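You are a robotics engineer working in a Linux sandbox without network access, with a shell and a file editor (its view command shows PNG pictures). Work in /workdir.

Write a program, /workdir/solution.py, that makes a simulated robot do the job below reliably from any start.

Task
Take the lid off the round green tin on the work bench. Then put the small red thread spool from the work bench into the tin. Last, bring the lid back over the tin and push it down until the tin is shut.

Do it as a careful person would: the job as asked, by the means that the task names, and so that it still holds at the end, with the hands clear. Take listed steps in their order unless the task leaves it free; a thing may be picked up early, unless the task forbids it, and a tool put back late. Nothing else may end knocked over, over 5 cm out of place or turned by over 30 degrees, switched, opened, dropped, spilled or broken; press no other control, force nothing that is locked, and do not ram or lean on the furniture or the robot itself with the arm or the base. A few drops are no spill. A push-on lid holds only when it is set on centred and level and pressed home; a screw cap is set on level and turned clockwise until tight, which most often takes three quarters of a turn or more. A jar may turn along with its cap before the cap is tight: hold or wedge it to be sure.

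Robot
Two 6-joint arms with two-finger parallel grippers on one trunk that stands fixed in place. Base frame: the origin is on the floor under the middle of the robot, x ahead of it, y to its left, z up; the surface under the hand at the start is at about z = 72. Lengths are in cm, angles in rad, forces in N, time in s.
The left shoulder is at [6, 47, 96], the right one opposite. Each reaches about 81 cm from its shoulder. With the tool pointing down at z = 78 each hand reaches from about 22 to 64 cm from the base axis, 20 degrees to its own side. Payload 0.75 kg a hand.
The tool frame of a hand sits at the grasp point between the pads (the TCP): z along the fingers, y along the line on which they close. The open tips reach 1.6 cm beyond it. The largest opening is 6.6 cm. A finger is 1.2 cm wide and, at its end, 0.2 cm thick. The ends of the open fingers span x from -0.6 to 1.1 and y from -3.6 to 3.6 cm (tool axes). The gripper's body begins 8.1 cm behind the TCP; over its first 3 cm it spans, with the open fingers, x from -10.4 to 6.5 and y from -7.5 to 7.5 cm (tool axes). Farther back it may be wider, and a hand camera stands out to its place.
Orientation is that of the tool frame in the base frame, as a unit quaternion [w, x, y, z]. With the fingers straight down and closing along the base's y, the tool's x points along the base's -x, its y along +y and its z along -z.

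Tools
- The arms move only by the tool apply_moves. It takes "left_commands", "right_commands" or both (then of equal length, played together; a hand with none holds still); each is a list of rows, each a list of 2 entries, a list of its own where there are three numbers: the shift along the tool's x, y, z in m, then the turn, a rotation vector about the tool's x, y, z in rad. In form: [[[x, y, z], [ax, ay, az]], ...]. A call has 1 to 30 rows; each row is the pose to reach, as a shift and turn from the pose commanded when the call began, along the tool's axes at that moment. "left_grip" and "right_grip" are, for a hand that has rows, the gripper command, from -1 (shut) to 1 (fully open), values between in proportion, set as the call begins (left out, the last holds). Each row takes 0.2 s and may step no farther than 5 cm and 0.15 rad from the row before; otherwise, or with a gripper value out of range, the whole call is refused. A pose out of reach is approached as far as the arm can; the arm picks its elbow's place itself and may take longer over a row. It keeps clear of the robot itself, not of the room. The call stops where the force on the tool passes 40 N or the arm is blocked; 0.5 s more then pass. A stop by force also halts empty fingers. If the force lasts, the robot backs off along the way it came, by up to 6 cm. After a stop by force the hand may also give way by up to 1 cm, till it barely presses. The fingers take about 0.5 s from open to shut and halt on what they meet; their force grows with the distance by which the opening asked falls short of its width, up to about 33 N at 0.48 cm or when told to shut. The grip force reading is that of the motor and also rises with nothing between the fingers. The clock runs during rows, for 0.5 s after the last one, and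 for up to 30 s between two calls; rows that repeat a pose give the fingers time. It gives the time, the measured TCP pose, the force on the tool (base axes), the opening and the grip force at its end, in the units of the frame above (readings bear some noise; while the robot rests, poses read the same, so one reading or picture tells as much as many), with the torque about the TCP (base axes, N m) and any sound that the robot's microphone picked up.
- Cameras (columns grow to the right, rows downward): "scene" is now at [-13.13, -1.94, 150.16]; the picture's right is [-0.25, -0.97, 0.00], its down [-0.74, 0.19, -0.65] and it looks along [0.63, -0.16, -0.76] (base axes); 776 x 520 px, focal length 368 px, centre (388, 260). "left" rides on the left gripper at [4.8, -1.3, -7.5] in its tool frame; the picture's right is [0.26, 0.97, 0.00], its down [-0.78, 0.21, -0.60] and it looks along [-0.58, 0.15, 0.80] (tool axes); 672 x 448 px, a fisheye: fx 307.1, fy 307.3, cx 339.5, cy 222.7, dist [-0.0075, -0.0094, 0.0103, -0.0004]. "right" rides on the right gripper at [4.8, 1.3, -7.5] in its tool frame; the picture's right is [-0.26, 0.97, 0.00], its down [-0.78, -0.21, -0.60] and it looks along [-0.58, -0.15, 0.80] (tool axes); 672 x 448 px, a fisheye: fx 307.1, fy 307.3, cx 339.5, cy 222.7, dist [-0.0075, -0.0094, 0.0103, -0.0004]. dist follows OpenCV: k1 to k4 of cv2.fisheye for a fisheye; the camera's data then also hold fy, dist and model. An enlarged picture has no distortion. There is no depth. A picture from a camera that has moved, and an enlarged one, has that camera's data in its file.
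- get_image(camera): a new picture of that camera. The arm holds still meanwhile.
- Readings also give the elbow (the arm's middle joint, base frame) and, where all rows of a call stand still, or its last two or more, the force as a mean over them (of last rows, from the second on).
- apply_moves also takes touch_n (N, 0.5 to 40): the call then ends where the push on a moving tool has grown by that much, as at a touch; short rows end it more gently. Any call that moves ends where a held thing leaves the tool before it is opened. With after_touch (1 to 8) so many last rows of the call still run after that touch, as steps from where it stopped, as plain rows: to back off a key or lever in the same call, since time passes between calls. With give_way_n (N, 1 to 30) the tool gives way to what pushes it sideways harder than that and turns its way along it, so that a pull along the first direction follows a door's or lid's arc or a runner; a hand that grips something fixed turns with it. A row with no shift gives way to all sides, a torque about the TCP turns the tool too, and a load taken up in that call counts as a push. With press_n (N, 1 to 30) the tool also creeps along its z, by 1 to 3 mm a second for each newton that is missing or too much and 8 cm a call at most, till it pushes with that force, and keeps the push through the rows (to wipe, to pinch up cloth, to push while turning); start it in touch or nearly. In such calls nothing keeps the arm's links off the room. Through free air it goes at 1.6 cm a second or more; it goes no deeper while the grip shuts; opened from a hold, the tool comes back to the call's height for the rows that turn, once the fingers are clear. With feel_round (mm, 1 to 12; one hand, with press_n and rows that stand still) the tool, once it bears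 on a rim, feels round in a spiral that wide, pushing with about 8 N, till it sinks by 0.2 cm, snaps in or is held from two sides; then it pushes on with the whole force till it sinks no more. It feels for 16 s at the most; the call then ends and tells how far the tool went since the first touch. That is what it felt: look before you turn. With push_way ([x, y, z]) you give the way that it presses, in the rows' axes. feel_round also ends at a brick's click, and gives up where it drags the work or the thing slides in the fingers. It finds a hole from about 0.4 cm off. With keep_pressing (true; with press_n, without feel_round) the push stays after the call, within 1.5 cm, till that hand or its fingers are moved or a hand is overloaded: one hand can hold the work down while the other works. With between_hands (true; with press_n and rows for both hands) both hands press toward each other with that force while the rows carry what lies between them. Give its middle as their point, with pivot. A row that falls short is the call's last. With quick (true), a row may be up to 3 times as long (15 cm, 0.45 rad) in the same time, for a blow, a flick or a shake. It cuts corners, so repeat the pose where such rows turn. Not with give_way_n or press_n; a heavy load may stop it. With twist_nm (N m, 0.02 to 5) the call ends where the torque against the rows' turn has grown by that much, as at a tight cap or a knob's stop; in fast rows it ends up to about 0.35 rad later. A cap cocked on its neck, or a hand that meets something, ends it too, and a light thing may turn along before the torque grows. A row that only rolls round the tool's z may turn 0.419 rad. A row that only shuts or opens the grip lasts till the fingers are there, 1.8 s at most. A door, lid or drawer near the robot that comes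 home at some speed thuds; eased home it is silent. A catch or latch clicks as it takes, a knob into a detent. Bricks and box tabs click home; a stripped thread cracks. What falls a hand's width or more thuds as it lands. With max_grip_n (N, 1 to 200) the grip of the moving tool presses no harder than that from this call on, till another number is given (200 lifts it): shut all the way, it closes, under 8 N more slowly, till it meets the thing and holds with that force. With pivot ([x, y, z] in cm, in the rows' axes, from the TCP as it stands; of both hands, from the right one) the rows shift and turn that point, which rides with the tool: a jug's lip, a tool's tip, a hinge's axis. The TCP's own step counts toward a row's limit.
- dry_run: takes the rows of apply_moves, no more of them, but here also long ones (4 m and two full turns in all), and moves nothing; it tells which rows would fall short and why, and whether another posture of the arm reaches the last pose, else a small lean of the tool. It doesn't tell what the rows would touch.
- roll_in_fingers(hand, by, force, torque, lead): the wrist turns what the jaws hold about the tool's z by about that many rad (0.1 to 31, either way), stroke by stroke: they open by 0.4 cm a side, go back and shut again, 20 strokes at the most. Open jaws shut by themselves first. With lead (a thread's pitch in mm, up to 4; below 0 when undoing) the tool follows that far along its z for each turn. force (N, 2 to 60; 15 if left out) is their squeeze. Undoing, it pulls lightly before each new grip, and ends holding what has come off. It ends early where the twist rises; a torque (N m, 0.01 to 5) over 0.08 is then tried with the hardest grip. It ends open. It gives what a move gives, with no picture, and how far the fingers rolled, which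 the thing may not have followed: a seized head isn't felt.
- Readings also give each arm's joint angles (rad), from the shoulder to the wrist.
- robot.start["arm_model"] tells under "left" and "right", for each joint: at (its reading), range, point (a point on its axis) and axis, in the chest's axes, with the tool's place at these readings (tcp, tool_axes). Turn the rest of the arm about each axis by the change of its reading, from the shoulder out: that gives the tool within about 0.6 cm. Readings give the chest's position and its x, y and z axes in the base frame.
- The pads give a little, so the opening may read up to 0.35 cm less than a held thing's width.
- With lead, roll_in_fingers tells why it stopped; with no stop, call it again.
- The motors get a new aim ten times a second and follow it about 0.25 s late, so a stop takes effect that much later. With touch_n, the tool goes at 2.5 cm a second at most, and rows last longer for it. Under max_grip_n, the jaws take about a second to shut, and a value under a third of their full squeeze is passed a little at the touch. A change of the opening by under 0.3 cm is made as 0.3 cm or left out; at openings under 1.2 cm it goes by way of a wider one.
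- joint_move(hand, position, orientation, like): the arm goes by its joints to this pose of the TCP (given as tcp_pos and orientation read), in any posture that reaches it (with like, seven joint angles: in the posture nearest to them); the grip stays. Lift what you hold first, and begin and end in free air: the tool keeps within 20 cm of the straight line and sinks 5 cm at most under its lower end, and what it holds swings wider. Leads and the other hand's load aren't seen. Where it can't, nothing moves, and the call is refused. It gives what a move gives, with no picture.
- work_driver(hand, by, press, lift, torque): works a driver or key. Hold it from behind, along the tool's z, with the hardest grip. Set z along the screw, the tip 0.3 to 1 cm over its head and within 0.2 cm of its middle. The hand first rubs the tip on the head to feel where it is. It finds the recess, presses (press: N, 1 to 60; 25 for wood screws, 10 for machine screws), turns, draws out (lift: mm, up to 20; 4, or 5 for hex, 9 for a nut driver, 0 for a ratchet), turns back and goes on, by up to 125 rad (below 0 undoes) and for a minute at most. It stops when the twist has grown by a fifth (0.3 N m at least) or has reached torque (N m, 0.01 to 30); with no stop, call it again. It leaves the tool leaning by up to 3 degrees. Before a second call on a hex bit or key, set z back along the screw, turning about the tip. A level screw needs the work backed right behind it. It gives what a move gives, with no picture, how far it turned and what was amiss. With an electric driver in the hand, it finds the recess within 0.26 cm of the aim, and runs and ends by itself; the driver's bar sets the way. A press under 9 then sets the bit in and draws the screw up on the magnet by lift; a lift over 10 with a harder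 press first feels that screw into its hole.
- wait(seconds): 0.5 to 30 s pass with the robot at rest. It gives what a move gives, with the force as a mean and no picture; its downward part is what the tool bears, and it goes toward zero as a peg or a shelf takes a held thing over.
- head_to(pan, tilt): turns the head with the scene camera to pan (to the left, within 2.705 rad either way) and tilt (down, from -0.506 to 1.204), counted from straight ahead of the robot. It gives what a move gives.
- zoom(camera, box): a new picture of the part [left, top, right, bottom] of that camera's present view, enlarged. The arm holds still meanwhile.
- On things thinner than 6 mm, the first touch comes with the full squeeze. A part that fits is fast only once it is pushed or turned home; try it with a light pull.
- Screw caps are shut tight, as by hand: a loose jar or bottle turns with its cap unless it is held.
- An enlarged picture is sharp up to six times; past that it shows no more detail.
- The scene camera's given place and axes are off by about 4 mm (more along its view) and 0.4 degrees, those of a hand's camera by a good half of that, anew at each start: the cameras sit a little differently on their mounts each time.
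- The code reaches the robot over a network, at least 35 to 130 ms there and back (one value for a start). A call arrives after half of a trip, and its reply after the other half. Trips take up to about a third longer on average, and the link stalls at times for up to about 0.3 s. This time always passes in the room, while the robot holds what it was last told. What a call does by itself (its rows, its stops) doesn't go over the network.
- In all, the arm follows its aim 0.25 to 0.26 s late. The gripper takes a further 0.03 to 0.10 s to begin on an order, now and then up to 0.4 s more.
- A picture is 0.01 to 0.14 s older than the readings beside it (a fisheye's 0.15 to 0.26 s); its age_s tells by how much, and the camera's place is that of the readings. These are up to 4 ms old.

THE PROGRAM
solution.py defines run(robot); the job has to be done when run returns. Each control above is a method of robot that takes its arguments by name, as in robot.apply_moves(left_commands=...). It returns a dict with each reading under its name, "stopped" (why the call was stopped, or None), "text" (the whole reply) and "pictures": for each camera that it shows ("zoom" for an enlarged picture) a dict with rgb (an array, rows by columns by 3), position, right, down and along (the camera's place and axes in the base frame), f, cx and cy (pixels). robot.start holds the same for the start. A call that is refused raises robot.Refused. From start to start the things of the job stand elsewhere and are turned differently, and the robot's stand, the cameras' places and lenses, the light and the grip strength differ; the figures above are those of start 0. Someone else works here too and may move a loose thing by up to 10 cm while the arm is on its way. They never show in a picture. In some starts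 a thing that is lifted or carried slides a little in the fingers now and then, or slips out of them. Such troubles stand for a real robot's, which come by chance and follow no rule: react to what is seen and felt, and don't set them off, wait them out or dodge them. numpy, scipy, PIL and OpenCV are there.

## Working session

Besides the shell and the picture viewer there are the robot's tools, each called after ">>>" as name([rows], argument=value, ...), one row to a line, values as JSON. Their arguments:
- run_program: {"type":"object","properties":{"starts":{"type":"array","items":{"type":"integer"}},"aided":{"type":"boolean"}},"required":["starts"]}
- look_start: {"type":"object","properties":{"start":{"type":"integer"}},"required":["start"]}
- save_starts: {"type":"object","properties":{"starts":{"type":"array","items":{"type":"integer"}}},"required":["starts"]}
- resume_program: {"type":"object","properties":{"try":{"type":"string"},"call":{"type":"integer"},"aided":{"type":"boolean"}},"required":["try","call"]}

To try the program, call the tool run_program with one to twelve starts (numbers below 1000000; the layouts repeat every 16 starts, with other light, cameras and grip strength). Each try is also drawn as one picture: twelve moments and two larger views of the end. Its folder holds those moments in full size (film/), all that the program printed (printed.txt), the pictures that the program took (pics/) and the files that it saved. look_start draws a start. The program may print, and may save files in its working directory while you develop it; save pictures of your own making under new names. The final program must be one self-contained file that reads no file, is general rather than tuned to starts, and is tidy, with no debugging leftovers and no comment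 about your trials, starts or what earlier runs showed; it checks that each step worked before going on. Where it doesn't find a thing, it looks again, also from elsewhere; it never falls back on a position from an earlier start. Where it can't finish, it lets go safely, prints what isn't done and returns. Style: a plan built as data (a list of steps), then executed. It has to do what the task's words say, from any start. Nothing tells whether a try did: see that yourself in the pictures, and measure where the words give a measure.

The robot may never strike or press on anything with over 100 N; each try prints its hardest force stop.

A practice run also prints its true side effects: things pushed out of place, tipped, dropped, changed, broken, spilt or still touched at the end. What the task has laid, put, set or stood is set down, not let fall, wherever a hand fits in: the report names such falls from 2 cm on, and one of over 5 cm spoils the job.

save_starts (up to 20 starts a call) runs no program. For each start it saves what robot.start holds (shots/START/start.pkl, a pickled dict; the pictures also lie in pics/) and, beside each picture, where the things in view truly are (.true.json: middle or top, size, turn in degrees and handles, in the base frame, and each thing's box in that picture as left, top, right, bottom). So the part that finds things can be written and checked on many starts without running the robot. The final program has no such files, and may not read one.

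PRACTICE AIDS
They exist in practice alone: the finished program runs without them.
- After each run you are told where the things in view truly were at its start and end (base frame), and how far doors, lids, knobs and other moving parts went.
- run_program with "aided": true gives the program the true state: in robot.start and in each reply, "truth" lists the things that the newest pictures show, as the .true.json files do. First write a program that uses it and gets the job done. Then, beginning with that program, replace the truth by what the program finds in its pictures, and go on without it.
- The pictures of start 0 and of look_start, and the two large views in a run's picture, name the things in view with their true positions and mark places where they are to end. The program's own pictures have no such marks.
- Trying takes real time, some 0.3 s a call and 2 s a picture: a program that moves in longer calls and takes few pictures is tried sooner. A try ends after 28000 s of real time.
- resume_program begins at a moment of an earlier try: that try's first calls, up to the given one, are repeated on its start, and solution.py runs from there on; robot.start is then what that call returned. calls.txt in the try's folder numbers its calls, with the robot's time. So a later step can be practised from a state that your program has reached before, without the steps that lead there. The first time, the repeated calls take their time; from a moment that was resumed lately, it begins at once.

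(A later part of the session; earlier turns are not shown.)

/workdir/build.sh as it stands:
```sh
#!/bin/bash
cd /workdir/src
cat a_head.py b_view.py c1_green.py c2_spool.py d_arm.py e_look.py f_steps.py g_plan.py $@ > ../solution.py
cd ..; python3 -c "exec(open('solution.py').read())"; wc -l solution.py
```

```bash
cd /workdir && ./build.sh && wc -l solution.py && sed -n 1,480p solution.py
```

```text
1358 solution.py
1358 solution.py
"""Open the green tin, put the red thread spool into it and push the lid home again.

Lengths are in cm and angles in rad. A "pose" of a round thing is its origin and its axis.
"""
import re
from collections import namedtuple

import cv2
import numpy as np
from scipy.optimize import least_squares
from scipy.spatial.transform import Rotation

UP = np.array([0.0, 0.0, 1.0])
BENCH_Z = 72.0


class Setback(Exception):
    """A step did not work out; the plan may take it up again."""


# ---------------------------------------------------------------- geometry

def unit(v):
    v = np.asarray(v, float)
    return v / np.maximum(np.linalg.norm(v, axis=-1, keepdims=True), 1e-12)


def norm(v):
    return float(np.linalg.norm(v))


def distances(points, point):
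    """Level distances from a point."""
    return np.linalg.norm((points - point)[..., :2], axis=-1)


def turn(rotvec):
    return Rotation.from_rotvec(rotvec).as_matrix()


def rotvec_of(matrix):
    return Rotation.from_matrix(matrix).as_rotvec()


def angle_between(a, b):
    return float(np.arctan2(norm(np.cross(a, b)), np.dot(a, b)))


def swing(a, b):
    """The shortest turn that takes direction a to direction b."""
    return turn(unit(np.cross(a, b)) * angle_between(a, b))


def at_height(point, z):
    return np.array([point[0], point[1], z])


def bench_grid(xs, ys):
    return np.stack(np.meshgrid(xs, ys, [BENCH_Z]), -1)[:, :, 0]


def tool_axes(heading, lean=0.0):
    """Fingers down, the camera behind them as seen along heading, the tips leaning ahead."""
    return turn(UP * heading) @ turn([0.0, -lean, 0.0]) @ np.diag([-1.0, 1.0, -1.0])


# ---------------------------------------------------------------- pictures

Pose = namedtuple("Pose", "origin axis")
Fit = namedtuple("Fit", "pose score")

# Outlines as (radius, height) along the axis, from the origin in the middle of the underside.
TIN_RADIUS, TIN_HEIGHT, TIN_FLOOR = 9.8, 8.5, 0.15
TIN_SHAPE = [(9.7, 0.0), (TIN_RADIUS, 0.12), (TIN_RADIUS, TIN_HEIGHT)]
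LID_RADIUS, LID_SEAT, KNOB_HEIGHT = 10.1, 7.1, 3.15
LID_SHAPE = [(LID_RADIUS, 0.0), (LID_RADIUS, 1.25), (10.02, 1.45), (9.85, 1.55)]
SPOOL_RADIUS, SPOOL_HEIGHT, THREAD_RADIUS, FLANGE = 1.4, 4.3, 1.27, 0.5
WOOD = np.array([1.2, 1.0, 0.7])


def best_of(fits):
    return max(fits, key=lambda fit: fit.score)


def along(pose, height):
    return pose.origin + height * pose.axis


def rings(pose, shape, count):
    """Points on the circles of a round shape, one row of points for each circle."""
    angles = np.linspace(0, 2 * np.pi, count, endpoint=False)
    side = unit(np.cross(pose.axis, [0.6, 0.1, 0.79] if abs(pose.axis[2]) < 0.3 else [1.0, 0.0, 0.0]))
    circle = np.outer(np.cos(angles), side) + np.outer(np.sin(angles), np.cross(pose.axis, side))
    return np.array([along(pose, height) + radius * circle for radius, height in shape])


def blur(image, sigma):
    return cv2.GaussianBlur(image, (0, 0), sigma)


def ramp(values, low, high):
    return np.clip((values - low) / (high - low), 0.0, 1.0)


def greenness(rgb):
    """About -0.1 on wood, 0 on grey and 0.3 on the green paint."""
    return np.minimum(1.1 * rgb[..., 1] - rgb[..., 0], 0.92 * rgb[..., 1] - rgb[..., 2]) / (rgb[..., 1] + 15)


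def greyness(rgb):
    """About -0.1 on wood and paint, and 0.2 on bare steel."""
    return rgb[..., 2] / (rgb[..., :2].max(-1) + 1) - 0.68


def redness(rgb):
    """About 0.07 on wood and 0.5 on the thread."""
    return (rgb[..., 0] - rgb[..., 1:].max(-1)) / (rgb.sum(-1) + 30)


def darkness(rgb):
    """1 on the dull dark grey of the robot itself."""
    top = rgb.max(-1)
    return (1 - ramp(top, 95, 125)) * (1 - ramp((top - rgb.min(-1)) / (top + 25), 0.2, 0.3))


class View:
    """A picture with its camera."""

    def __init__(self, picture, gains=1.0):
        self.rgb = (np.asarray(picture["rgb"]) * gains).astype(np.float32)
        self.eye = np.array(picture["position"], float)
        self.axes = np.array([picture["right"], picture["down"], picture["along"]], float)
        self.focal = np.array([picture["f"], picture.get("fy", picture["f"])], float)
        self.centre = np.array([picture["cx"], picture["cy"]], float) - 0.5
        self.dist = picture["dist"] if picture.get("model") == "fisheye" else None
        self.size = np.array(self.rgb.shape[1::-1])

    def stretch(self, angle):
        return 1 + sum(k * angle ** (2 * i + 2) for i, k in enumerate(self.dist))

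    def project(self, points):
        local = (np.asarray(points, float) - self.eye) @ self.axes.T
        if self.dist is None:
            return self.centre + self.focal * local[..., :2] / np.maximum(local[..., 2:], 1e-3)
        angle = np.arctan2(np.linalg.norm(local[..., :2], axis=-1, keepdims=True), local[..., 2:])
        return self.centre + self.focal * unit(local[..., :2]) * angle * self.stretch(angle)

    def rays(self, pixels):
        flat = (np.asarray(pixels, float) - self.centre) / self.focal
        radius = np.linalg.norm(flat, axis=-1, keepdims=True)
        angle = np.arctan(radius)
        if self.dist is not None:
            angle = radius
            for _ in range(5):
                angle = radius / self.stretch(angle)
        return np.concatenate([unit(flat) * np.sin(angle), np.cos(angle)], -1) @ self.axes

    def on_level(self, pixels, z):
        """Where the rays through these pixels meet the height z."""
        rays = self.rays(pixels)
        return self.eye + rays * (z - self.eye[2]) / np.minimum(rays[..., 2:], -1e-3)

    def scale(self, point):
        """Pixels for a centimetre at that point."""
        way = np.asarray(point) - self.eye
        return self.focal[0] / (norm(way) if self.dist is not None else max(way @ self.axes[2], 1.0))

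    def shows(self, pixels, margin=2):
        return np.all((pixels >= margin) & (pixels <= self.size - 1 - margin), axis=-1)

    @staticmethod
    def sample(image, pixels):
        """The values of an image at a table of pixels."""
        pixels = np.clip(pixels, -1e4, 1e4).astype(np.float32)
        return cv2.remap(image, pixels[..., 0], pixels[..., 1], cv2.INTER_LINEAR, borderMode=cv2.BORDER_REPLICATE)

    def outline(self, pose, shape, count=160):
        """Evenly spread points in space that make the silhouette of a convex round shape."""
        points = rings(pose, shape, 120).reshape(-1, 3)
        local = (points - self.eye) @ swing(unit(points.mean(0) - self.eye), UP).T
        flat = (1e3 * local[:, :2] / np.maximum(local[:, 2:], 0.1)).astype(np.float32)
        hull = points[cv2.convexHull(flat, returnPoints=False)[:, 0]]
        hull = np.vstack([hull, hull[:1]])
        run = np.r_[0, np.cumsum(np.linalg.norm(np.diff(self.project(hull), axis=0), axis=1))]
        stations = np.linspace(0, run[-1], count, endpoint=False)
        return np.column_stack([np.interp(stations, run, column) for column in hull.T])

    def cover(self, pose, shape, grow=0.0):
        """Mask of the pixels that a round shape covers."""
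        mask = np.zeros(self.rgb.shape[:2], np.uint8)
        edge = self.project(self.outline(pose, [(radius + grow, height) for radius, height in shape], 60))
        cv2.fillPoly(mask, [np.clip(edge, -1e4, 1e4).round().astype(np.int32)], 1)
        return mask > 0

    def colour_gains(self):
        """Factors that undo the camera's colour cast, going by the well lit wood in the middle of the bench."""
        pixels = self.project(bench_grid(np.arange(30.0, 55.0, 0.5), np.arange(-35.0, 35.0, 0.5)))
        colours = self.sample(blur(self.rgb, 1.0), pixels) * self.shows(pixels)[..., None] + 1
        red = colours[..., 0]
        tints = (colours / colours[..., 1:2])[(red > max(0.7 * np.percentile(red, 92), 105)) & (red < 250)]
        tints = tints[(np.abs(np.log(tints / WOOD)).max(1) < 0.25) & (tints[:, 0] > 1.0)]
        return WOOD / np.median(tints, 0) if len(tints) > 100 else np.ones(3)


# ---------------------------------------------------------------- finding the lid and the tin

def outward(pixels, inside):
    """Unit normals of a closed curve, pointing away from a pixel within it."""
    tangent = unit(np.roll(pixels, -1, 0) - np.roll(pixels, 1, 0))
    normals = np.column_stack([tangent[:, 1], -tangent[:, 0]])
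    return normals * np.sign(((pixels - inside) * normals).sum(1, keepdims=True))


def find_edges(view, pixels, normals, steel, reach):
    """Where the green (or the steel) ends along each normal, whether that is in view, and whether it is clear."""
    step, gap = 0.5, 7
    offsets = np.arange(-reach - gap * step, reach + gap * step + 0.01, step)
    tangents = normals[:, ::-1] * [1, -1]
    lines = pixels[:, None] + offsets[None, :, None] * normals[:, None]
    colours = np.mean([view.sample(view.rgb, lines + k * tangents[:, None]) for k in (-1.5, -0.5, 0.5, 1.5)], 0)
    colours = cv2.GaussianBlur(colours, (9, 1), 1.5)
    change = np.linalg.norm(colours[:, gap + 1:1 - gap] - colours[:, gap - 1:-1 - gap], axis=-1)
    tint = np.where(steel[:, None], greyness(colours), greenness(colours))
    inner, outer = tint[:, :-2 * gap], tint[:, 2 * gap:]
    drop = ramp(inner - outer, 0.04, 0.2) * ramp(inner, -0.02, 0.06) * (1 - 0.8 * ramp(outer, 0.1, 0.25))
    merit = change * drop * np.exp(-0.5 * (offsets[gap:-gap] / reach) ** 2)
    rows, best = np.arange(len(pixels)), np.clip(merit.argmax(1), 1, change.shape[1] - 2)
    before, peak, after = (change[rows, best + k] for k in (-1, 0, 1))
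    fine = np.clip(0.5 * (before - after) / np.minimum(before - 2 * peak + after, -1e-3), -1, 1)
    edges = pixels + (offsets[gap + best] + step * fine)[:, None] * normals
    in_view = (darkness(colours[rows, best + 2 * gap]) < 0.5) & view.shows(edges, 5)
    return edges, in_view, in_view & (merit[rows, best] > 3)


def fit_edges(view, pose, edges_of, free, reach, knob=None):
    """Draw a pose onto the edges in a picture. The score is the share of edge points in view that agree.

    edges_of(pose) gives points in space, their normals in the picture and which of them lie on steel.
    Of x, y, z and two tilts the first `free` are fitted; knob is the pixel at which the lid's knob is seen.
    """
    scale, start = view.scale(pose.origin), pose

    def moved(x):
        x = np.r_[x, np.zeros(6 - free)]
        return pose.origin + x[:3], turn(x[3:] / 10)

    for share in (1.0, 0.6, 0.3, 0.15, 0.0):
        span = max(share * reach * scale, 2.5)
        points, normals, steel = edges_of(pose)
        edges, in_view, clear = find_edges(view, view.project(points), normals, steel, span)
        if clear.sum() < 15:
            return Fit(start, 0.0)
        arms, normals, edges = points[clear] - pose.origin, normals[clear], edges[clear]

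        def misses(x):
            origin, spin = moved(x)
            miss = ((view.project(origin + arms @ spin.T) - edges) * normals).sum(1)
            if knob is not None:
                miss = np.r_[miss, np.tile(0.3 * (view.project(origin + KNOB_HEIGHT * spin @ pose.axis) - knob), 12)]
            return np.r_[miss, 0.5 * x]

        x = least_squares(misses, np.zeros(free), loss="cauchy", f_scale=max(0.2 * span, 0.6), max_nfev=15).x
        agree = np.abs(misses(x)[:len(arms)]) < 1.0
        origin, spin = moved(x)
        pose = Pose(origin, spin @ pose.axis)
    return Fit(pose, float(agree.sum() / max(in_view.sum(), 0.35 * len(points))))


def fit_lid(view, pose, free):
    def edges_of(pose):
        points = view.outline(pose, LID_SHAPE, 240)
        return points, outward(view.project(points), view.project(along(pose, 0.7))), np.zeros(len(points), bool)
    return fit_edges(view, pose, edges_of, free, 1.0, knob_middle(view, pose))


def fit_tin(view, pose, free, rim, reach=1.0):
    """Fit the foot of the tin, which a lid never hides, or else all of it with its open rim."""
    def edges_of(pose):
        body, mouth = view.outline(pose, TIN_SHAPE, 240), rings(pose, TIN_SHAPE[-1:], 200)[0]
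        points = np.vstack([body, mouth])
        normals = np.vstack([outward(view.project(body), view.project(along(pose, TIN_HEIGHT / 2))),
                             outward(view.project(mouth), view.project(along(pose, TIN_HEIGHT)))])
        steel = np.arange(len(points)) >= len(body)
        used = np.where(steel, rim, (points - pose.origin) @ pose.axis < (LID_SEAT if rim else 2.0))
        used |= used.sum() < 30
        return points[used], normals[used], steel[used]
    return fit_edges(view, pose, edges_of, free, reach)


def knob_pixels(view, scale):
    """Pixels in spots of a knob's size that green surrounds at least in part, the clearest first."""
    shrink = min(1.0, 8.0 / scale)
    green = ramp(greenness(blur(view.rgb, 0.8)), 0.08, 0.22).astype(np.float32)
    small = cv2.resize(green, None, fx=shrink, fy=shrink, interpolation=cv2.INTER_AREA)
    distance = np.hypot(*np.mgrid[-13:14, -13:14]) / (scale * shrink)
    ring, core = (distance > 1.0) & (distance < 1.5), distance < 0.8
    merit = cv2.filter2D(small, -1, (ring / ring.sum() - 1.5 * core / core.sum()).astype(np.float32))
    peaks = np.argwhere((merit > 0.22) & (merit == cv2.dilate(merit, np.ones((9, 9)))))
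    return [(peak[::-1] + 0.5) / shrink - 0.5 for peak in sorted(peaks, key=lambda peak: -merit[tuple(peak)])[:6]]


def knob_middle(view, lid):
    """The pixel of the knob's middle, going mainly by its near edge: fingers and glare often hide the rest."""
    knob = along(lid, KNOB_HEIGHT)
    sight = unit(view.eye - knob)
    near = unit(sight * (sight @ lid.axis) - lid.axis + 1e-3 * view.axes[1])
    angles = np.linspace(0, 2 * np.pi, 48, endpoint=False)
    spokes = np.outer(np.cos(angles), near) + np.outer(np.sin(angles), np.cross(sight, near))
    radii = np.arange(0.4, 1.6, 0.02)
    plain = greenness(view.sample(blur(view.rgb, 0.8), view.project(knob + spokes[:, None] * radii[:, None]))) < 0.15
    ends = plain.any(1) & ~plain[:, -1]
    if ends.sum() < 8:
        return view.project(knob)
    outermost = radii[::-1][plain[ends, ::-1].argmax(1)]
    edge = outermost[:, None] * np.column_stack([np.cos(angles), np.sin(angles)])[ends]
    half_axes = 0.97 * np.array([np.sqrt(0.3 + 0.7 * (sight @ lid.axis) ** 2), 1.0])
    weight = np.where(np.cos(angles[ends]) > -0.1, 1.0, 0.3)
    x = least_squares(lambda x: weight * (np.linalg.norm((edge - x) / half_axes, axis=1) - 1), np.zeros(2),
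                      loss="cauchy", f_scale=0.06).x
    return view.project(knob + x[0] * near + x[1] * np.cross(sight, near))


def has_face_and_knob(view, green, pose):
    """Whether a lid in this pose shows a green face round a knob that is not green, as no part of the tin does."""
    shape = [(0.3, KNOB_HEIGHT), (0.55, KNOB_HEIGHT), (3.5, 1.55), (6.0, 1.55), (7.7, 1.55), (9.2, 1.55)]
    painted = view.sample(green, view.project(rings(pose, shape, 36))) > 0.8
    return painted[:2].mean() < 0.5 and painted[2:].mean() > 0.62


def find_lid(view, near, heights, axes, free=5, whole=False):
    """The lid whose knob is in view or at the expected point, tried at these heights and along these axes.

    whole says that the lid is seen from afar, with little of it hidden.
    """
    scale = view.scale(near)
    green = ramp(greenness(blur(view.rgb, max(0.15 * scale, 0.8))), 0.0, 0.12).astype(np.float32)
    robot = darkness(blur(view.rgb, 1.0)).astype(np.float32)
    glare = ramp(blur(view.rgb, 1.0).min(-1), 170, 210).astype(np.float32)
    probes = np.array([rings(Pose(-KNOB_HEIGHT * axis, axis), [(9.2, 1.1), (11.1, 0.6)], 40) for axis in axes])
    guesses = []
    for pixel in [*knob_pixels(view, scale), view.project(near)]:
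        for z in heights:
            knob = view.on_level(pixel, z)
            inner, outer = np.moveaxis(view.project(knob + probes), 1, 0)
            within, beyond = view.sample(green, inner), view.sample(green, outer)
            telling = view.shows(outer) * (1 - view.sample(robot, outer)) * (1 - view.sample(glare, inner))
            merit = (telling * (within * (1 - beyond) - 2 * (1 - within))).mean(1)
            merit -= knob[2] + probes[:, 1, :, 2].min(1) < BENCH_Z - 2.0
            best = merit.argmax()
            guesses.append((merit[best], Pose(knob - KNOB_HEIGHT * axes[best], axes[best])))
    guesses.sort(key=lambda guess: -guess[0])
    poses = [pose for merit, pose in guesses if merit > -0.05 and (not whole or has_face_and_knob(view, green, pose))]
    fits = [fit_lid(view, pose, free) for pose in poses[:4]]
    return fit_lid(view, best_of(fits).pose, free) if fits else Fit(None, 0.0)


def find_tin(view, near, span, lid):
    """The tin that stands within span of a point, going by its green wall and leaving the lid out."""
    smooth = blur(view.rgb, 1.0)
    unknown = (darkness(smooth) > 0.5) | view.cover(lid, LID_SHAPE, 0.3)
    vote = np.where(unknown, 0, 2 * ramp(greenness(smooth), -0.02, 0.1) - 1).astype(np.float32)
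    steps = np.arange(-span, span + 0.1, 0.7)
    places = bench_grid(near[0] + steps, near[1] + steps).reshape(-1, 3)
    facing = np.arctan2(*(view.eye - places)[:, 1::-1].T)[:, None] + np.linspace(-1.15, 1.15, 15)
    spokes = np.stack([np.cos(facing), np.sin(facing), np.zeros_like(facing)], -1)
    merit = 0
    for weight, radius, height in ((1.5, TIN_RADIUS, 1.0), (1, TIN_RADIUS, 2.5), (1, TIN_RADIUS, 6.3), (-1.5, 10.6, 0)):
        pixels = view.project(places[:, None] + radius * spokes + height * UP)
        merit = merit + weight * (view.sample(vote, pixels) * view.shows(pixels)).mean(1)
    return fit_tin(view, Pose(places[merit.argmax()], UP), 2, False) if merit.max() > 2.0 else Fit(None, 0.0)


def tilted_axes(axis, most, step):
    """Directions spread over a cone round an axis."""
    grid = np.arange(-np.floor(most / step), np.floor(most / step) + 1) * step
    return np.array([swing(UP, axis) @ turn([a, b, 0]) @ UP for a in grid for b in grid if np.hypot(a, b) <= most])


# ---------------------------------------------------------------- finding the spool

def close_up(view, point, half=4.6, scale=7.0):
    """A small undistorted view aimed at a point, with so many pixels for a centimetre there."""
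    distance, size = norm(point - view.eye), int(2 * half * scale)
    right, down, ahead = view.axes @ swing(view.axes[2], unit(point - view.eye)).T
    offsets = (np.arange(size) + 0.5 - size / 2) / scale
    pixels = view.project(point + offsets[None, :, None] * right + offsets[:, None, None] * down)
    rgb = view.sample(blur(view.rgb, max(0.4 * view.scale(point) / scale, 0.3)), pixels)
    return View(dict(rgb=rgb * view.shows(pixels)[..., None], position=view.eye, right=right, down=down, along=ahead,
                     f=scale * distance, cx=size / 2, cy=size / 2))


def draw_spool(view, pose, grid, softness):
    """How much of each pixel is thread and how much is flange, for a spool with its middle at the origin."""
    if pose.axis @ (view.eye - pose.origin) < 0:
        pose = Pose(pose.origin, -pose.axis)
    end, core = SPOOL_HEIGHT / 2, SPOOL_HEIGHT / 2 - FLANGE
    circles = view.project(rings(pose, [(SPOOL_RADIUS, -end + 0.1), (SPOOL_RADIUS, -core), (THREAD_RADIUS, -core),
                                        (THREAD_RADIUS, core), (SPOOL_RADIUS, core), (SPOOL_RADIUS, end - 0.1)], 32))
    way = circles[-1].mean(0) - circles[0].mean(0)
    angles = np.arctan2(way[1], way[0]) + np.linspace(0, 2 * np.pi, 20, endpoint=False)
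    normals = np.array([np.cos(angles), np.sin(angles)], np.float32)
    heights = normals.T @ grid
    bounds = (circles.reshape(3, -1, 2) @ normals).max(1).astype(np.float32)
    far, thread, near = (0.5 - 0.5 * np.tanh((heights - bound[:, None]).max(0) / softness) for bound in bounds)
    return thread * (1 - near), near + far * (1 - thread) * (1 - near)


def fit_spool(view, guesses, rise, tip):
    """The best fit from several poses that share a place; rise and tip say how far height and tilt may be off."""
    view = close_up(view, guesses[0].origin)
    rgb = view.rgb.reshape(-1, 3)
    grid = np.indices(view.rgb.shape[:2])[::-1].reshape(2, -1).astype(np.float32)
    red = ramp(redness(rgb), 0.1, 0.32)
    white = ramp(rgb.min(1) / (rgb.max(1) + 10), 0.55, 0.8) * ramp(rgb.max(1), 90, 140)
    seen = 1 - darkness(rgb)
    ground = np.average(white, weights=seen + 1e-6)

    def refine(guess, softness, steps, x):
        across = unit(np.cross(guess.axis, [0.0, 0.0, 1.0] if abs(guess.axis[2]) < 0.7 else [1.0, 0.0, 0.0]))
        pivots = np.array([across, np.cross(guess.axis, across)])
        stiffness = np.array([0.05, 0.05, 1 / rise, 0.1 / tip, 0.1 / tip if abs(guess.axis[2]) > 0.7 else 0.05])

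        def pose_at(x):
            return Pose(guess.origin + x[:3], turn(0.1 * x[3:] @ pivots) @ guess.axis)

        def misses(x):
            thread, flange = draw_spool(view, pose_at(x), grid, softness)
            pale = flange + ground * (1 - flange - thread)
            return np.r_[seen * (thread - red), 0.8 * seen * (pale - white), 1.5 * stiffness * x]

        for _ in range(steps):
            miss = misses(x)
            slope = np.array([(misses(x + 0.03 * way) - miss) / 0.03 for way in np.eye(5)])
            x = x - np.clip(np.linalg.solve(slope @ slope.T + 0.5 * np.eye(5), slope @ miss), -0.8, 0.8)
        return norm(misses(x)), x, pose_at(x)

    rough = [(*refine(guess, 2.5, 4, np.zeros(5)), guess) for guess in guesses]
    _, _, pose = min((refine(guess, 1.0, 6, x) for _, x, _, guess in sorted(rough, key=lambda r: r[0])[:2]),
                     key=lambda result: result[0])
    thread, flange = draw_spool(view, pose, grid, 1.0)
    halo = sum(draw_spool(view, pose, grid, 5.0)) > 0.1
    overlap = (seen * halo * np.minimum(thread, red)).sum() / ((seen * halo * np.maximum(thread, red)).sum() + 5)
    paleness = (seen * flange * white).sum() / ((seen * flange).sum() + 5)
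    return Fit(pose, float(overlap * min(1.0, paleness / 0.55)))


def resting_spools(view, pixel, floor):
    """The ways in which a spool may stand or lie on a level, its thread seen at a pixel."""
    upright = Pose(at_height(view.on_level(pixel, floor + 1.3), floor + SPOOL_HEIGHT / 2), UP)
    middle = view.on_level(pixel, floor + SPOOL_RADIUS)
    return [upright] + [Pose(middle, np.array([np.cos(a), np.sin(a), 0.0])) for a in np.arange(4) * np.pi / 4]


def find_spool(view, near, span, rise, tip):
    """The red blob within span of a point that looks most like the spool."""
    red, blobs = redness(blur(view.rgb, 0.8)), []
    for level in (0.15, 0.22, 0.3, 0.4, 0.48):
        _, _, stats, middles = cv2.connectedComponentsWithStats((red > level).astype(np.uint8))
        for (_, _, width, height, area), pixel in zip(stats[1:], middles[1:]):
            place = view.on_level(pixel, BENCH_Z + 1.4)
            scale = view.scale(place)
            sized = 0.25 < area / scale ** 2 < 16 and max(width, height) < 6 * scale
            if sized and distances(place, near) < span and all(norm(pixel - other) > scale for _, other in blobs):
                column, row = pixel.round().astype(int)
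                around = view.rgb[max(row - int(3 * scale), 0):row + int(3 * scale) + 1,
                                  max(column - int(3 * scale), 0):column + int(3 * scale) + 1]
                pale = np.mean(around.min(-1) > 0.7 * around.max(-1) + 5)
                blobs.append((red[row, column] + min(pale, 0.1) * 3, pixel))
    best = Fit(None, 0.0)
    for _, pixel in sorted(blobs, key=lambda blob: -blob[0])[:6]:
        fit = fit_spool(view, resting_spools(view, pixel, BENCH_Z), rise, tip)
        if fit.score > best.score:
            best = fit
        if best.score > 0.7:
            break
    return best


# ---------------------------------------------------------------- the robot
```

```bash
cd /workdir && sed -n 480,900p solution.py
```

```text
WRIST_LENGTH, MAX_OPENING, ROW_TIME, HEAD_TILT = 20.0, 6.6, 0.2, 0.95

# The outline of a finger as its camera sees it, in the tool's axes, with y counted from the pad.
FINGER_CORNERS = np.array([[1.56, 1.81, -2.0], [0.83, 0.33, 1.57], [0.83, 0.0, 1.57], [-0.125, 0.0, 1.57],
                           [-1.97, 0.515, -3.5]])


def eased(count):
    return 0.5 - 0.5 * np.cos(np.pi * np.arange(1, count + 1) / count)


def camera_error(view, pos, rot, opening):
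    """How far a hand's camera sits from its given place, in the tool's axes, going by the edges of the dark fingers."""
    stations = np.r_[np.linspace(0.1, 0.9, 14), np.linspace(2.1, 2.9, 6), np.linspace(3.1, 3.9, 14)]
    edges = np.diff(FINGER_CORNERS, axis=0)[stations.astype(int)]
    finger = FINGER_CORNERS[stations.astype(int)] + edges * (stations % 1)[:, None] + [0.0, opening / 2, 0.0]
    points = pos + np.vstack([finger, finger * [1, -1, 1]]) @ rot.T
    ahead = points + 0.01 * np.vstack([edges, edges * [-1, 1, -1]]) @ rot.T
    normals = unit(view.project(ahead) - view.project(points))[:, ::-1] * [-1, 1]
    shifts, error = (np.indices((17, 17, 17)).reshape(3, -1).T - 8) * [1, 1, 2] @ view.axes, np.zeros(3)
    for step, gap in ((0.1, 2.5), (0.03, 1.2), (0.01, 1.0)):
        light, pixels = blur(view.rgb, gap).max(-1), view.project(points - error - step * shifts[:, None])
        rise = view.sample(light, pixels + gap * normals) - view.sample(light, pixels - gap * normals)
        error = error + step * shifts[np.sqrt(np.maximum(rise, 0.0)).mean(1).argmax()]
    return rot.T @ error


class Chain:
    """Kinematics of one arm, from the model that the robot gives at the start."""

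    JOINTS = [0, 1, 3, 4, 5, 6]

    def __init__(self, start, side):
        model = start["arm_model"][side]
        chest, axes = np.array(start["chest position"]), np.array(start["chest axes"])
        self.q0 = np.array(model["at"])[self.JOINTS]
        self.limits = np.array(model["range"])[self.JOINTS]
        self.points = np.array(model["point"])[self.JOINTS] @ axes + chest
        self.axes = unit(np.array(model["axis"])[self.JOINTS] @ axes)
        self.tcp0 = np.array(model["tcp"]) @ axes + chest
        self.tool0 = turn(rotvec_of((np.array(model["tool_axes"]) @ axes).T))
        self.shoulder = self.points[1]

    def forward(self, q):
        """Tool position, tool axes and Jacobian at the joint angles q."""
        rot, shift, points, axes = np.eye(3), np.zeros(3), [], []
        for axis, point, step in zip(self.axes, self.points, turn(self.axes * (q - self.q0)[:, None])):
            points.append(rot @ point + shift)
            axes.append(rot @ axis)
            shift, rot = shift + rot @ (point - step @ point), rot @ step
        tcp, axes = rot @ self.tcp0 + shift, np.array(axes)
        return tcp, rot @ self.tool0, np.vstack([np.cross(axes, tcp - np.array(points)).T, axes.T])

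    def inverse(self, pos, rot, q):
        """Joint angles near q for a tool pose, and by how much they miss it."""
        weight = np.array([1.0, 1.0, 1.0, 20.0, 20.0, 20.0])
        low, high = self.limits[:, 0] + 0.04, self.limits[:, 1] - 0.04
        low[2] = 0.3
        for _ in range(40):
            tcp, tool, jac = self.forward(q)
            miss = weight * np.r_[pos - tcp, rotvec_of(rot @ tool.T)]
            if norm(miss) < 2e-3:
                break
            jac = jac * weight[:, None]
            step = np.linalg.solve(jac.T @ jac + 0.3 * np.eye(6), jac.T @ miss)
            q = np.clip(q + step * min(1.0, 0.3 / np.abs(step).max()), low, high)
        return q, norm(miss)


class Arm:
    """Straight moves of one hand, with each joint led by as much as its friction holds it back."""

    FRICTION = np.array([0.004, 0.02, 0.006, 0.003, 0.0045, 0.004])
    FINE_JOINTS = [1, 3, 4]

    def __init__(self, rig, side):
        self.rig, self.side = rig, side
        self.chain = Chain(rig.state, side)
        self.lead = np.zeros(6)
        self.load = None
        self.camera_error = camera_error(View(rig.state["pictures"][side]), self.pos, self.rot, self.read("opening"))

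    def read(self, name):
        return np.array(self.rig.state[f"{self.side}_{name}"], float)

    @property
    def pos(self):
        return self.read("tcp_pos")

    @property
    def rot(self):
        return Rotation.from_quat(np.roll(self.read("orientation"), -1)).as_matrix()

    @property
    def joints(self):
        return self.read("joint angles")[Chain.JOINTS]

    def picture(self):
        view = self.rig.picture(self.side)
        view.eye += self.rot @ self.camera_error
        return view

    def bearing(self, point):
        """The direction from the shoulder to a point."""
        return float(np.arctan2(*(point - self.chain.shoulder)[1::-1]))

    def distance(self, point):
        """The level distance from the shoulder to a point."""
        return norm((point - self.chain.shoulder)[:2])

    def stretch(self, pos, rot):
        """The distance from the shoulder to the wrist for a tool pose."""
        return norm(pos - WRIST_LENGTH * rot[:, 2] - self.chain.shoulder)

    def point(self, carried):
        """Where a point is that rides with the tool."""
        return self.pos + self.rot @ carried

    def in_hand(self, pose):
        return Pose(self.rot.T @ (pose.origin - self.pos), self.rot.T @ pose.axis)

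    def in_room(self, pose):
        return Pose(self.point(pose.origin), self.rot @ pose.axis)

    def move(self, pos, rot=None, speed=11.0, pressing=False):
        """Go straight to a pose, easing in and out; speed is the mean, in cm/s."""
        shift = pos - self.pos
        spin = np.zeros(3) if rot is None else rotvec_of(rot @ self.rot.T)
        count = max(int(np.ceil(max(norm(shift) / speed, norm(spin) / 0.25) / ROW_TIME)), 3)
        if count > 30:
            self.move(pos - shift / 2, turn(spin / 2) @ self.rot, speed)
            return self.move(pos, rot, speed, pressing)
        q = start = self.joints
        tcp, tool, _ = self.chain.forward(q)
        path = []
        for share in eased(count):
            q, miss = self.chain.inverse(tcp + share * shift, turn(share * spin) @ tool, q)
            if miss > 1.5:
                raise Setback(f"the {self.side} hand cannot reach that far")
            path.append(q)
        return self.play(start, path, pressing)

    def nudge(self, point, target, pressing=False, sink=0.0):
        """Bring a point that rides with the tool to a place nearby. Shoulder and wrist alone do that most exactly.

        The shoulder then turns on by itself as if to sink so far, which bears down without dragging sideways.
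        """
        q = self.joints
        jac = self.chain.forward(q)[2]
        slope = jac[:3] + np.cross(jac[3:].T, point - self.pos).T
        step = np.zeros(6)
        step[self.FINE_JOINTS] = np.linalg.solve(slope[:, self.FINE_JOINTS], target - point)
        if np.abs(step).max() > 0.08:
            return self.move(self.pos + target - point - sink * UP, None, 4.0, pressing)
        step[1] -= sink / slope[2, 1]
        return self.play(q, [q + share * step for share in eased(3)], pressing)

    def relax(self):
        """Stop pressing on whatever the hand touches."""
        self.play(self.joints, [self.joints] * 3, False)

    def play(self, start, path, pressing):
        """Send a path of joint angles as rows, and keep track of how far the aim leads each joint."""
        tcp, tool, _ = self.chain.forward(start + self.lead)
        rows, lead, anchor = [], np.zeros(6), start
        for count, q in enumerate(path, 1):
            moving = np.abs(q - anchor) > 0.0015
            lead = np.where(moving, np.sign(q - anchor) * self.FRICTION, lead)
            anchor = np.where(moving, q, anchor)
            aim = q + lead + np.where(lead == 0, self.lead * (1 - count / len(path)), 0)
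            pos, rot, _ = self.chain.forward(aim)
            rows.append([(tool.T @ (pos - tcp) / 100).tolist(), rotvec_of(tool.T @ rot).tolist()])
        stopped = self.send(rows)
        self.lead = aim - self.joints
        if stopped:
            self.lead = np.zeros(6)
        elif not pressing:
            self.lead = np.clip((self.lead + lead) / 2, -1.4 * self.FRICTION, 1.4 * self.FRICTION)
        if self.load is not None and self.read("opening") < 1.0:
            name, self.load = self.load.name, None
            raise Setback(f"the {name} slipped out of the fingers")
        if stopped and not pressing:
            raise Setback(f"the {self.side} arm was stopped: {stopped}")

    def send(self, rows, **options):
        return self.rig.call("apply_moves", **options, **{f"{self.side}_commands": rows})["stopped"]

    def grip(self, opening, force=200):
        """Set the opening with the arm at rest; fingers that a jolt halts are told once more."""
        rest = [[[0.0] * 3, [0.0] * 3]] * 4
        order = {f"{self.side}_grip": 2 * opening / MAX_OPENING - 1, "max_grip_n": force}
        if self.send(rest, **order):
            self.lead = np.zeros(6)
            self.send(rest, **order)

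    def press(self, depth):
        """Aim this much deeper than before, and give the force with which the hand then bears down."""
        self.send([[(self.rot.T @ UP * -share * depth / 100).tolist(), [0.0] * 3] for share in eased(3)])
        self.lead = np.zeros(6)
        return self.read("contact_force")[2]


class Rig:
    """The robot, with its latest readings, its cameras and the sounds heard so far."""

    def __init__(self, robot):
        self.robot = robot
        self.state = dict(robot.start)
        self.sounds = []
        self.arms = [Arm(self, "left"), Arm(self, "right")]
        self.head = None
        self.gains = {camera: View(picture).colour_gains() for camera, picture in robot.start["pictures"].items()}

    def call(self, name, **arguments):
        try:
            reply = getattr(self.robot, name)(**arguments)
        except self.robot.Refused as refusal:
            raise Setback(f"{name} was refused: {refusal}") from refusal
        self.state.update(reply)
        self.sounds += re.findall(r"\w+", " ".join(re.findall(r"^heard.*", reply["text"], re.MULTILINE)))
        return reply

    def picture(self, camera):
        return View(self.call("get_image", camera=camera)["pictures"][camera], self.gains.get(camera, 1.0))

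    def turn_head(self, pan):
        self.call("head_to", pan=pan, tilt=HEAD_TILT)
        self.head = self.picture("scene")

    def enlarged(self, point, width):
        """A picture from the head that shows about so many centimetres across at a point."""
        size = self.head.size
        half = size / 2 * min(1.0, width * self.head.scale(point) / size[0])
        middle = np.clip(self.head.project(point), half, size - half)
        box = np.r_[middle - half, middle + half].round().astype(int).tolist()
        return View(self.call("zoom", camera="scene", box=box)["pictures"]["zoom"], self.gains.get("scene", 1.0))


# ---------------------------------------------------------------- looking for things

BENCH_MIDDLE = np.array([42.0, 0.0, BENCH_Z])
SAFE_Z = 90.0


class Job:
    """What is known so far: the poses of the things as the head sees them, and where the lid sat on the tin."""

    def __init__(self, robot):
        self.rig = Rig(robot)
        self.lid = self.tin = self.spool = None
        self.lid_hand = self.spool_hand = self.way = None
        self.seat = Pose(LID_SEAT * UP, UP)
        self.pressed = False
        self.vain_searches = 0


def lift_to(arm, z, speed):
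    """Lift a hand to a height, drawing it in where the arm is too short to go straight up."""
    goal = at_height(arm.pos, z)
    while arm.stretch(goal, arm.rot) > 59.0:
        goal = goal + 0.5 * unit(at_height(arm.chain.shoulder - goal, 0.0))
    arm.move(goal, speed=speed)


def park(arm):
    """Draw a hand up and back to its own side, out of the head's view of the bench."""
    place = arm.chain.shoulder + [24.0, -9.0 * np.sign(arm.chain.shoulder[1]), 9.0]
    for _ in range(3):
        if arm.pos[2] < SAFE_Z - 2.5:
            lift_to(arm, SAFE_Z - 1.0, 8.0)
    if norm(arm.pos - place) > 4.0:
        arm.move(place, tool_axes(arm.bearing(place)))


def views_of_bench(rig):
    """Ever more views of the bench: from the head, with the head turned, and from the free hands."""
    yield rig.enlarged(BENCH_MIDDLE, 105.0)
    for pan in (0.5, -0.5):
        rig.turn_head(pan)
        view = rig.enlarged(BENCH_MIDDLE + [0.0, 70.0 * pan, 0.0], 80.0)
        rig.turn_head(0.0)
        yield view
    for arm in rig.arms:
        side = np.sign(arm.chain.shoulder[1])
        for place in ([36.0, 6.0 * side, 101.0], [47.0, 16.0 * side, 101.0], [36.0, 34.0 * side, 101.0]):
            if arm.load is None:
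                arm.move(np.array(place), tool_axes(arm.bearing(place), 0.15))
                view = arm.picture()
                park(arm)
                yield view


def search(job, name, find, good):
    for view in views_of_bench(job.rig):
        fit = find(view)
        if fit.score > good:
            return fit.pose
    job.vain_searches += 1
    raise Setback(f"the {name} is nowhere to be seen")


def lid_anywhere(view):
    """The lid on the tin or flat on the bench, or else in any way that it may have fallen."""
    low, high = BENCH_Z + KNOB_HEIGHT + np.array([0.0, LID_SEAT])
    middle = at_height(BENCH_MIDDLE, (low + high) / 2)
    flat = find_lid(view, middle, [low, high], [UP], 2, whole=True)
    if flat.score > 0.38:
        return flat
    heights, axes = np.arange(low, high + 3.0, 1.2), tilted_axes(UP, 0.6, 0.1)
    return best_of([flat, find_lid(view, middle, heights, axes, whole=True)])


def locate_lid(job):
    job.lid = search(job, "lid", lid_anywhere, 0.3)


def locate_tin(job):
    """Measure the tin's place in an enlarged picture of its foot, after a search if it is not where it was."""
    def measured():
        fit = fit_tin(job.rig.enlarged(along(job.tin, 3.0), 42.0), job.tin, 2, False, 1.5)
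        if fit.score > 0.55:
            job.tin = fit.pose
        return fit.score > 0.55

    if job.tin is None or not measured():
        job.tin = search(job, "tin", lambda view: find_tin(view, BENCH_MIDDLE, 45.0, job.lid), 0.45)
        measured()


def locate_spool(job):
    def find(view):
        if view.dist is None:
            return find_spool(view, BENCH_MIDDLE, 55.0, 0.02, 0.01)
        return find_spool(view, BENCH_MIDDLE, 55.0, 1.0, 0.05)
    job.spool = search(job, "spool", find, 0.48)


def see_lid(arm, guess, held=False):
    """The lid in the hand's own picture, and so in terms of that arm's readings. Shut fingers hide much of its rim."""
    view, knob = arm.picture(), along(guess, KNOB_HEIGHT)
    fit = fit_lid(view, guess, 5)
    for rise, tip, good in ((0.9 if held else 1.5, 0.15, 0.5), (7.5, 0.6, 0.3 if held else 0.42)):
        heights = knob[2] + np.linspace(-rise, rise, 2 * int(np.ceil(rise / 0.95)) + 1)
        heights = heights[(heights > BENCH_Z + 1.0) & (heights < view.eye[2] - 5.0)]
        fit = best_of([fit, find_lid(view, knob, heights, tilted_axes(guess.axis, tip, 0.07))])
        if fit.score > good:
            return fit.pose
    raise Setback("the hand's camera does not show the lid")


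def see_spool(arm, guess):
    view = arm.picture()
    fit = fit_spool(view, [guess], 1.0, 0.08)
    if fit.score < 0.45:
        fit = best_of([fit, find_spool(view, guess.origin, 14.0, 1.0, 0.08)])
    if fit.score < 0.3:
        raise Setback("the hand's camera does not show the spool")
    return fit.pose


def see_tin(job, arm):
    """The open tin in terms of an arm's readings, going by its rim; the head tells where to look for it."""
    locate_tin(job)
    view, best = arm.picture(), Fit(None, 0.0)
    for shift in ([0, 0, 0], [1.5, 0, 0], [-1.5, 0, 0], [0, 1.5, 0], [0, -1.5, 0]):
        fit = fit_tin(view, Pose(job.tin.origin + shift, UP), 3, True, 2.0)
        fit = fit_tin(view, fit.pose, 5, True)
        if fit.score > best.score and norm(fit.pose.origin - job.tin.origin) < 3.5:
            best = fit
    return Pose(along(best.pose, TIN_HEIGHT) - TIN_HEIGHT * UP, UP) if best.score > 0.4 else job.tin


def beyond_front_edge(grid, shade, wood, tin):
    """The part of a map that lies beyond the bench's front edge, a straight line at which the wood gets darker."""
    both = np.roll(wood, 2, 1) & np.roll(wood, -2, 1)
    step = both * np.clip(np.roll(shade, -2, 1) - np.roll(shade, 2, 1), -0.1, 0.4)
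    ahead, aside = np.moveaxis(grid - tin.origin, -1, 0)[:2]
    best, beyond = 6.0, np.ones_like(wood)
    for slant in np.arange(-0.35, 0.36, 0.01):
        depth = ahead - slant * aside
        sums, lines = np.histogram(depth, np.arange(-30.0, -9.0, 0.5), weights=step)
        if sums.max() > best:
            best, beyond = sums.max(), depth > lines[sums.argmax()] + 0.5
    return beyond


def bare_spots(job, leaving=None):
    """Points on the bench, and how far each is from anything but its bare top and a small thing that is leaving it."""
    view = job.rig.enlarged(BENCH_MIDDLE, 135.0)
    grid = bench_grid(np.arange(10.0, 75.0, 0.5), np.arange(-60.0, 60.0, 0.5))
    pixels = view.project(grid)
    rgb = view.sample(blur(view.rgb, 1.0), pixels) + 1
    tint, shade = np.log(rgb[..., ::2] / rgb[..., 1:2]), np.log(rgb[..., 1])
    around = np.abs(distances(grid, job.tin.origin) - 16.0) < 4.0
    wood = np.linalg.norm(tint - np.median(tint[around], 0), axis=-1) < 0.2
    wood &= (shade > np.median(shade[around]) - 0.9) & view.shows(pixels)
    free = wood if leaving is None else wood | (distances(grid, leaving.origin) < 4.5)
    bare = cv2.medianBlur((free & beyond_front_edge(grid, shade, wood, job.tin)).astype(np.uint8), 3)
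    room = 0.5 * cv2.distanceTransform(np.pad(bare, 1), cv2.DIST_L2, 5)[1:-1, 1:-1]
    return grid[::2, ::2].reshape(-1, 3), room[::2, ::2].ravel()


# ---------------------------------------------------------------- handling things

Load = namedtuple("Load", "name pose origin")  # its pose in the hand, and the hand's pose when it was taken

EASY_STRETCH, FULL_STRETCH = 54.0, 57.3
KNOB_IN_HAND = np.array([0.45, 0.0, 0.65])
KNOB_OPENING, SPOOL_OPENING = 4.6, 5.2
KNOB_GRIP, SPOOL_GRIP = 200, 15
LIGHT_PUSH, FIRM_PUSH, HARDEST_PUSH = 13, 16, 30


def close_in(arm, pose, see, hand_pose, stages):
    """Go to hand_pose(pose) by way of offsets in the tool's axes, looking again at each; gives the pose last seen."""
    stage = 0
    for _ in range(len(stages) + 6):
        goal, rot = hand_pose(pose)
        arm.move(goal + rot @ stages[stage], rot, 6.0 if stage else 11.0)
        pose = see(arm, pose)
```

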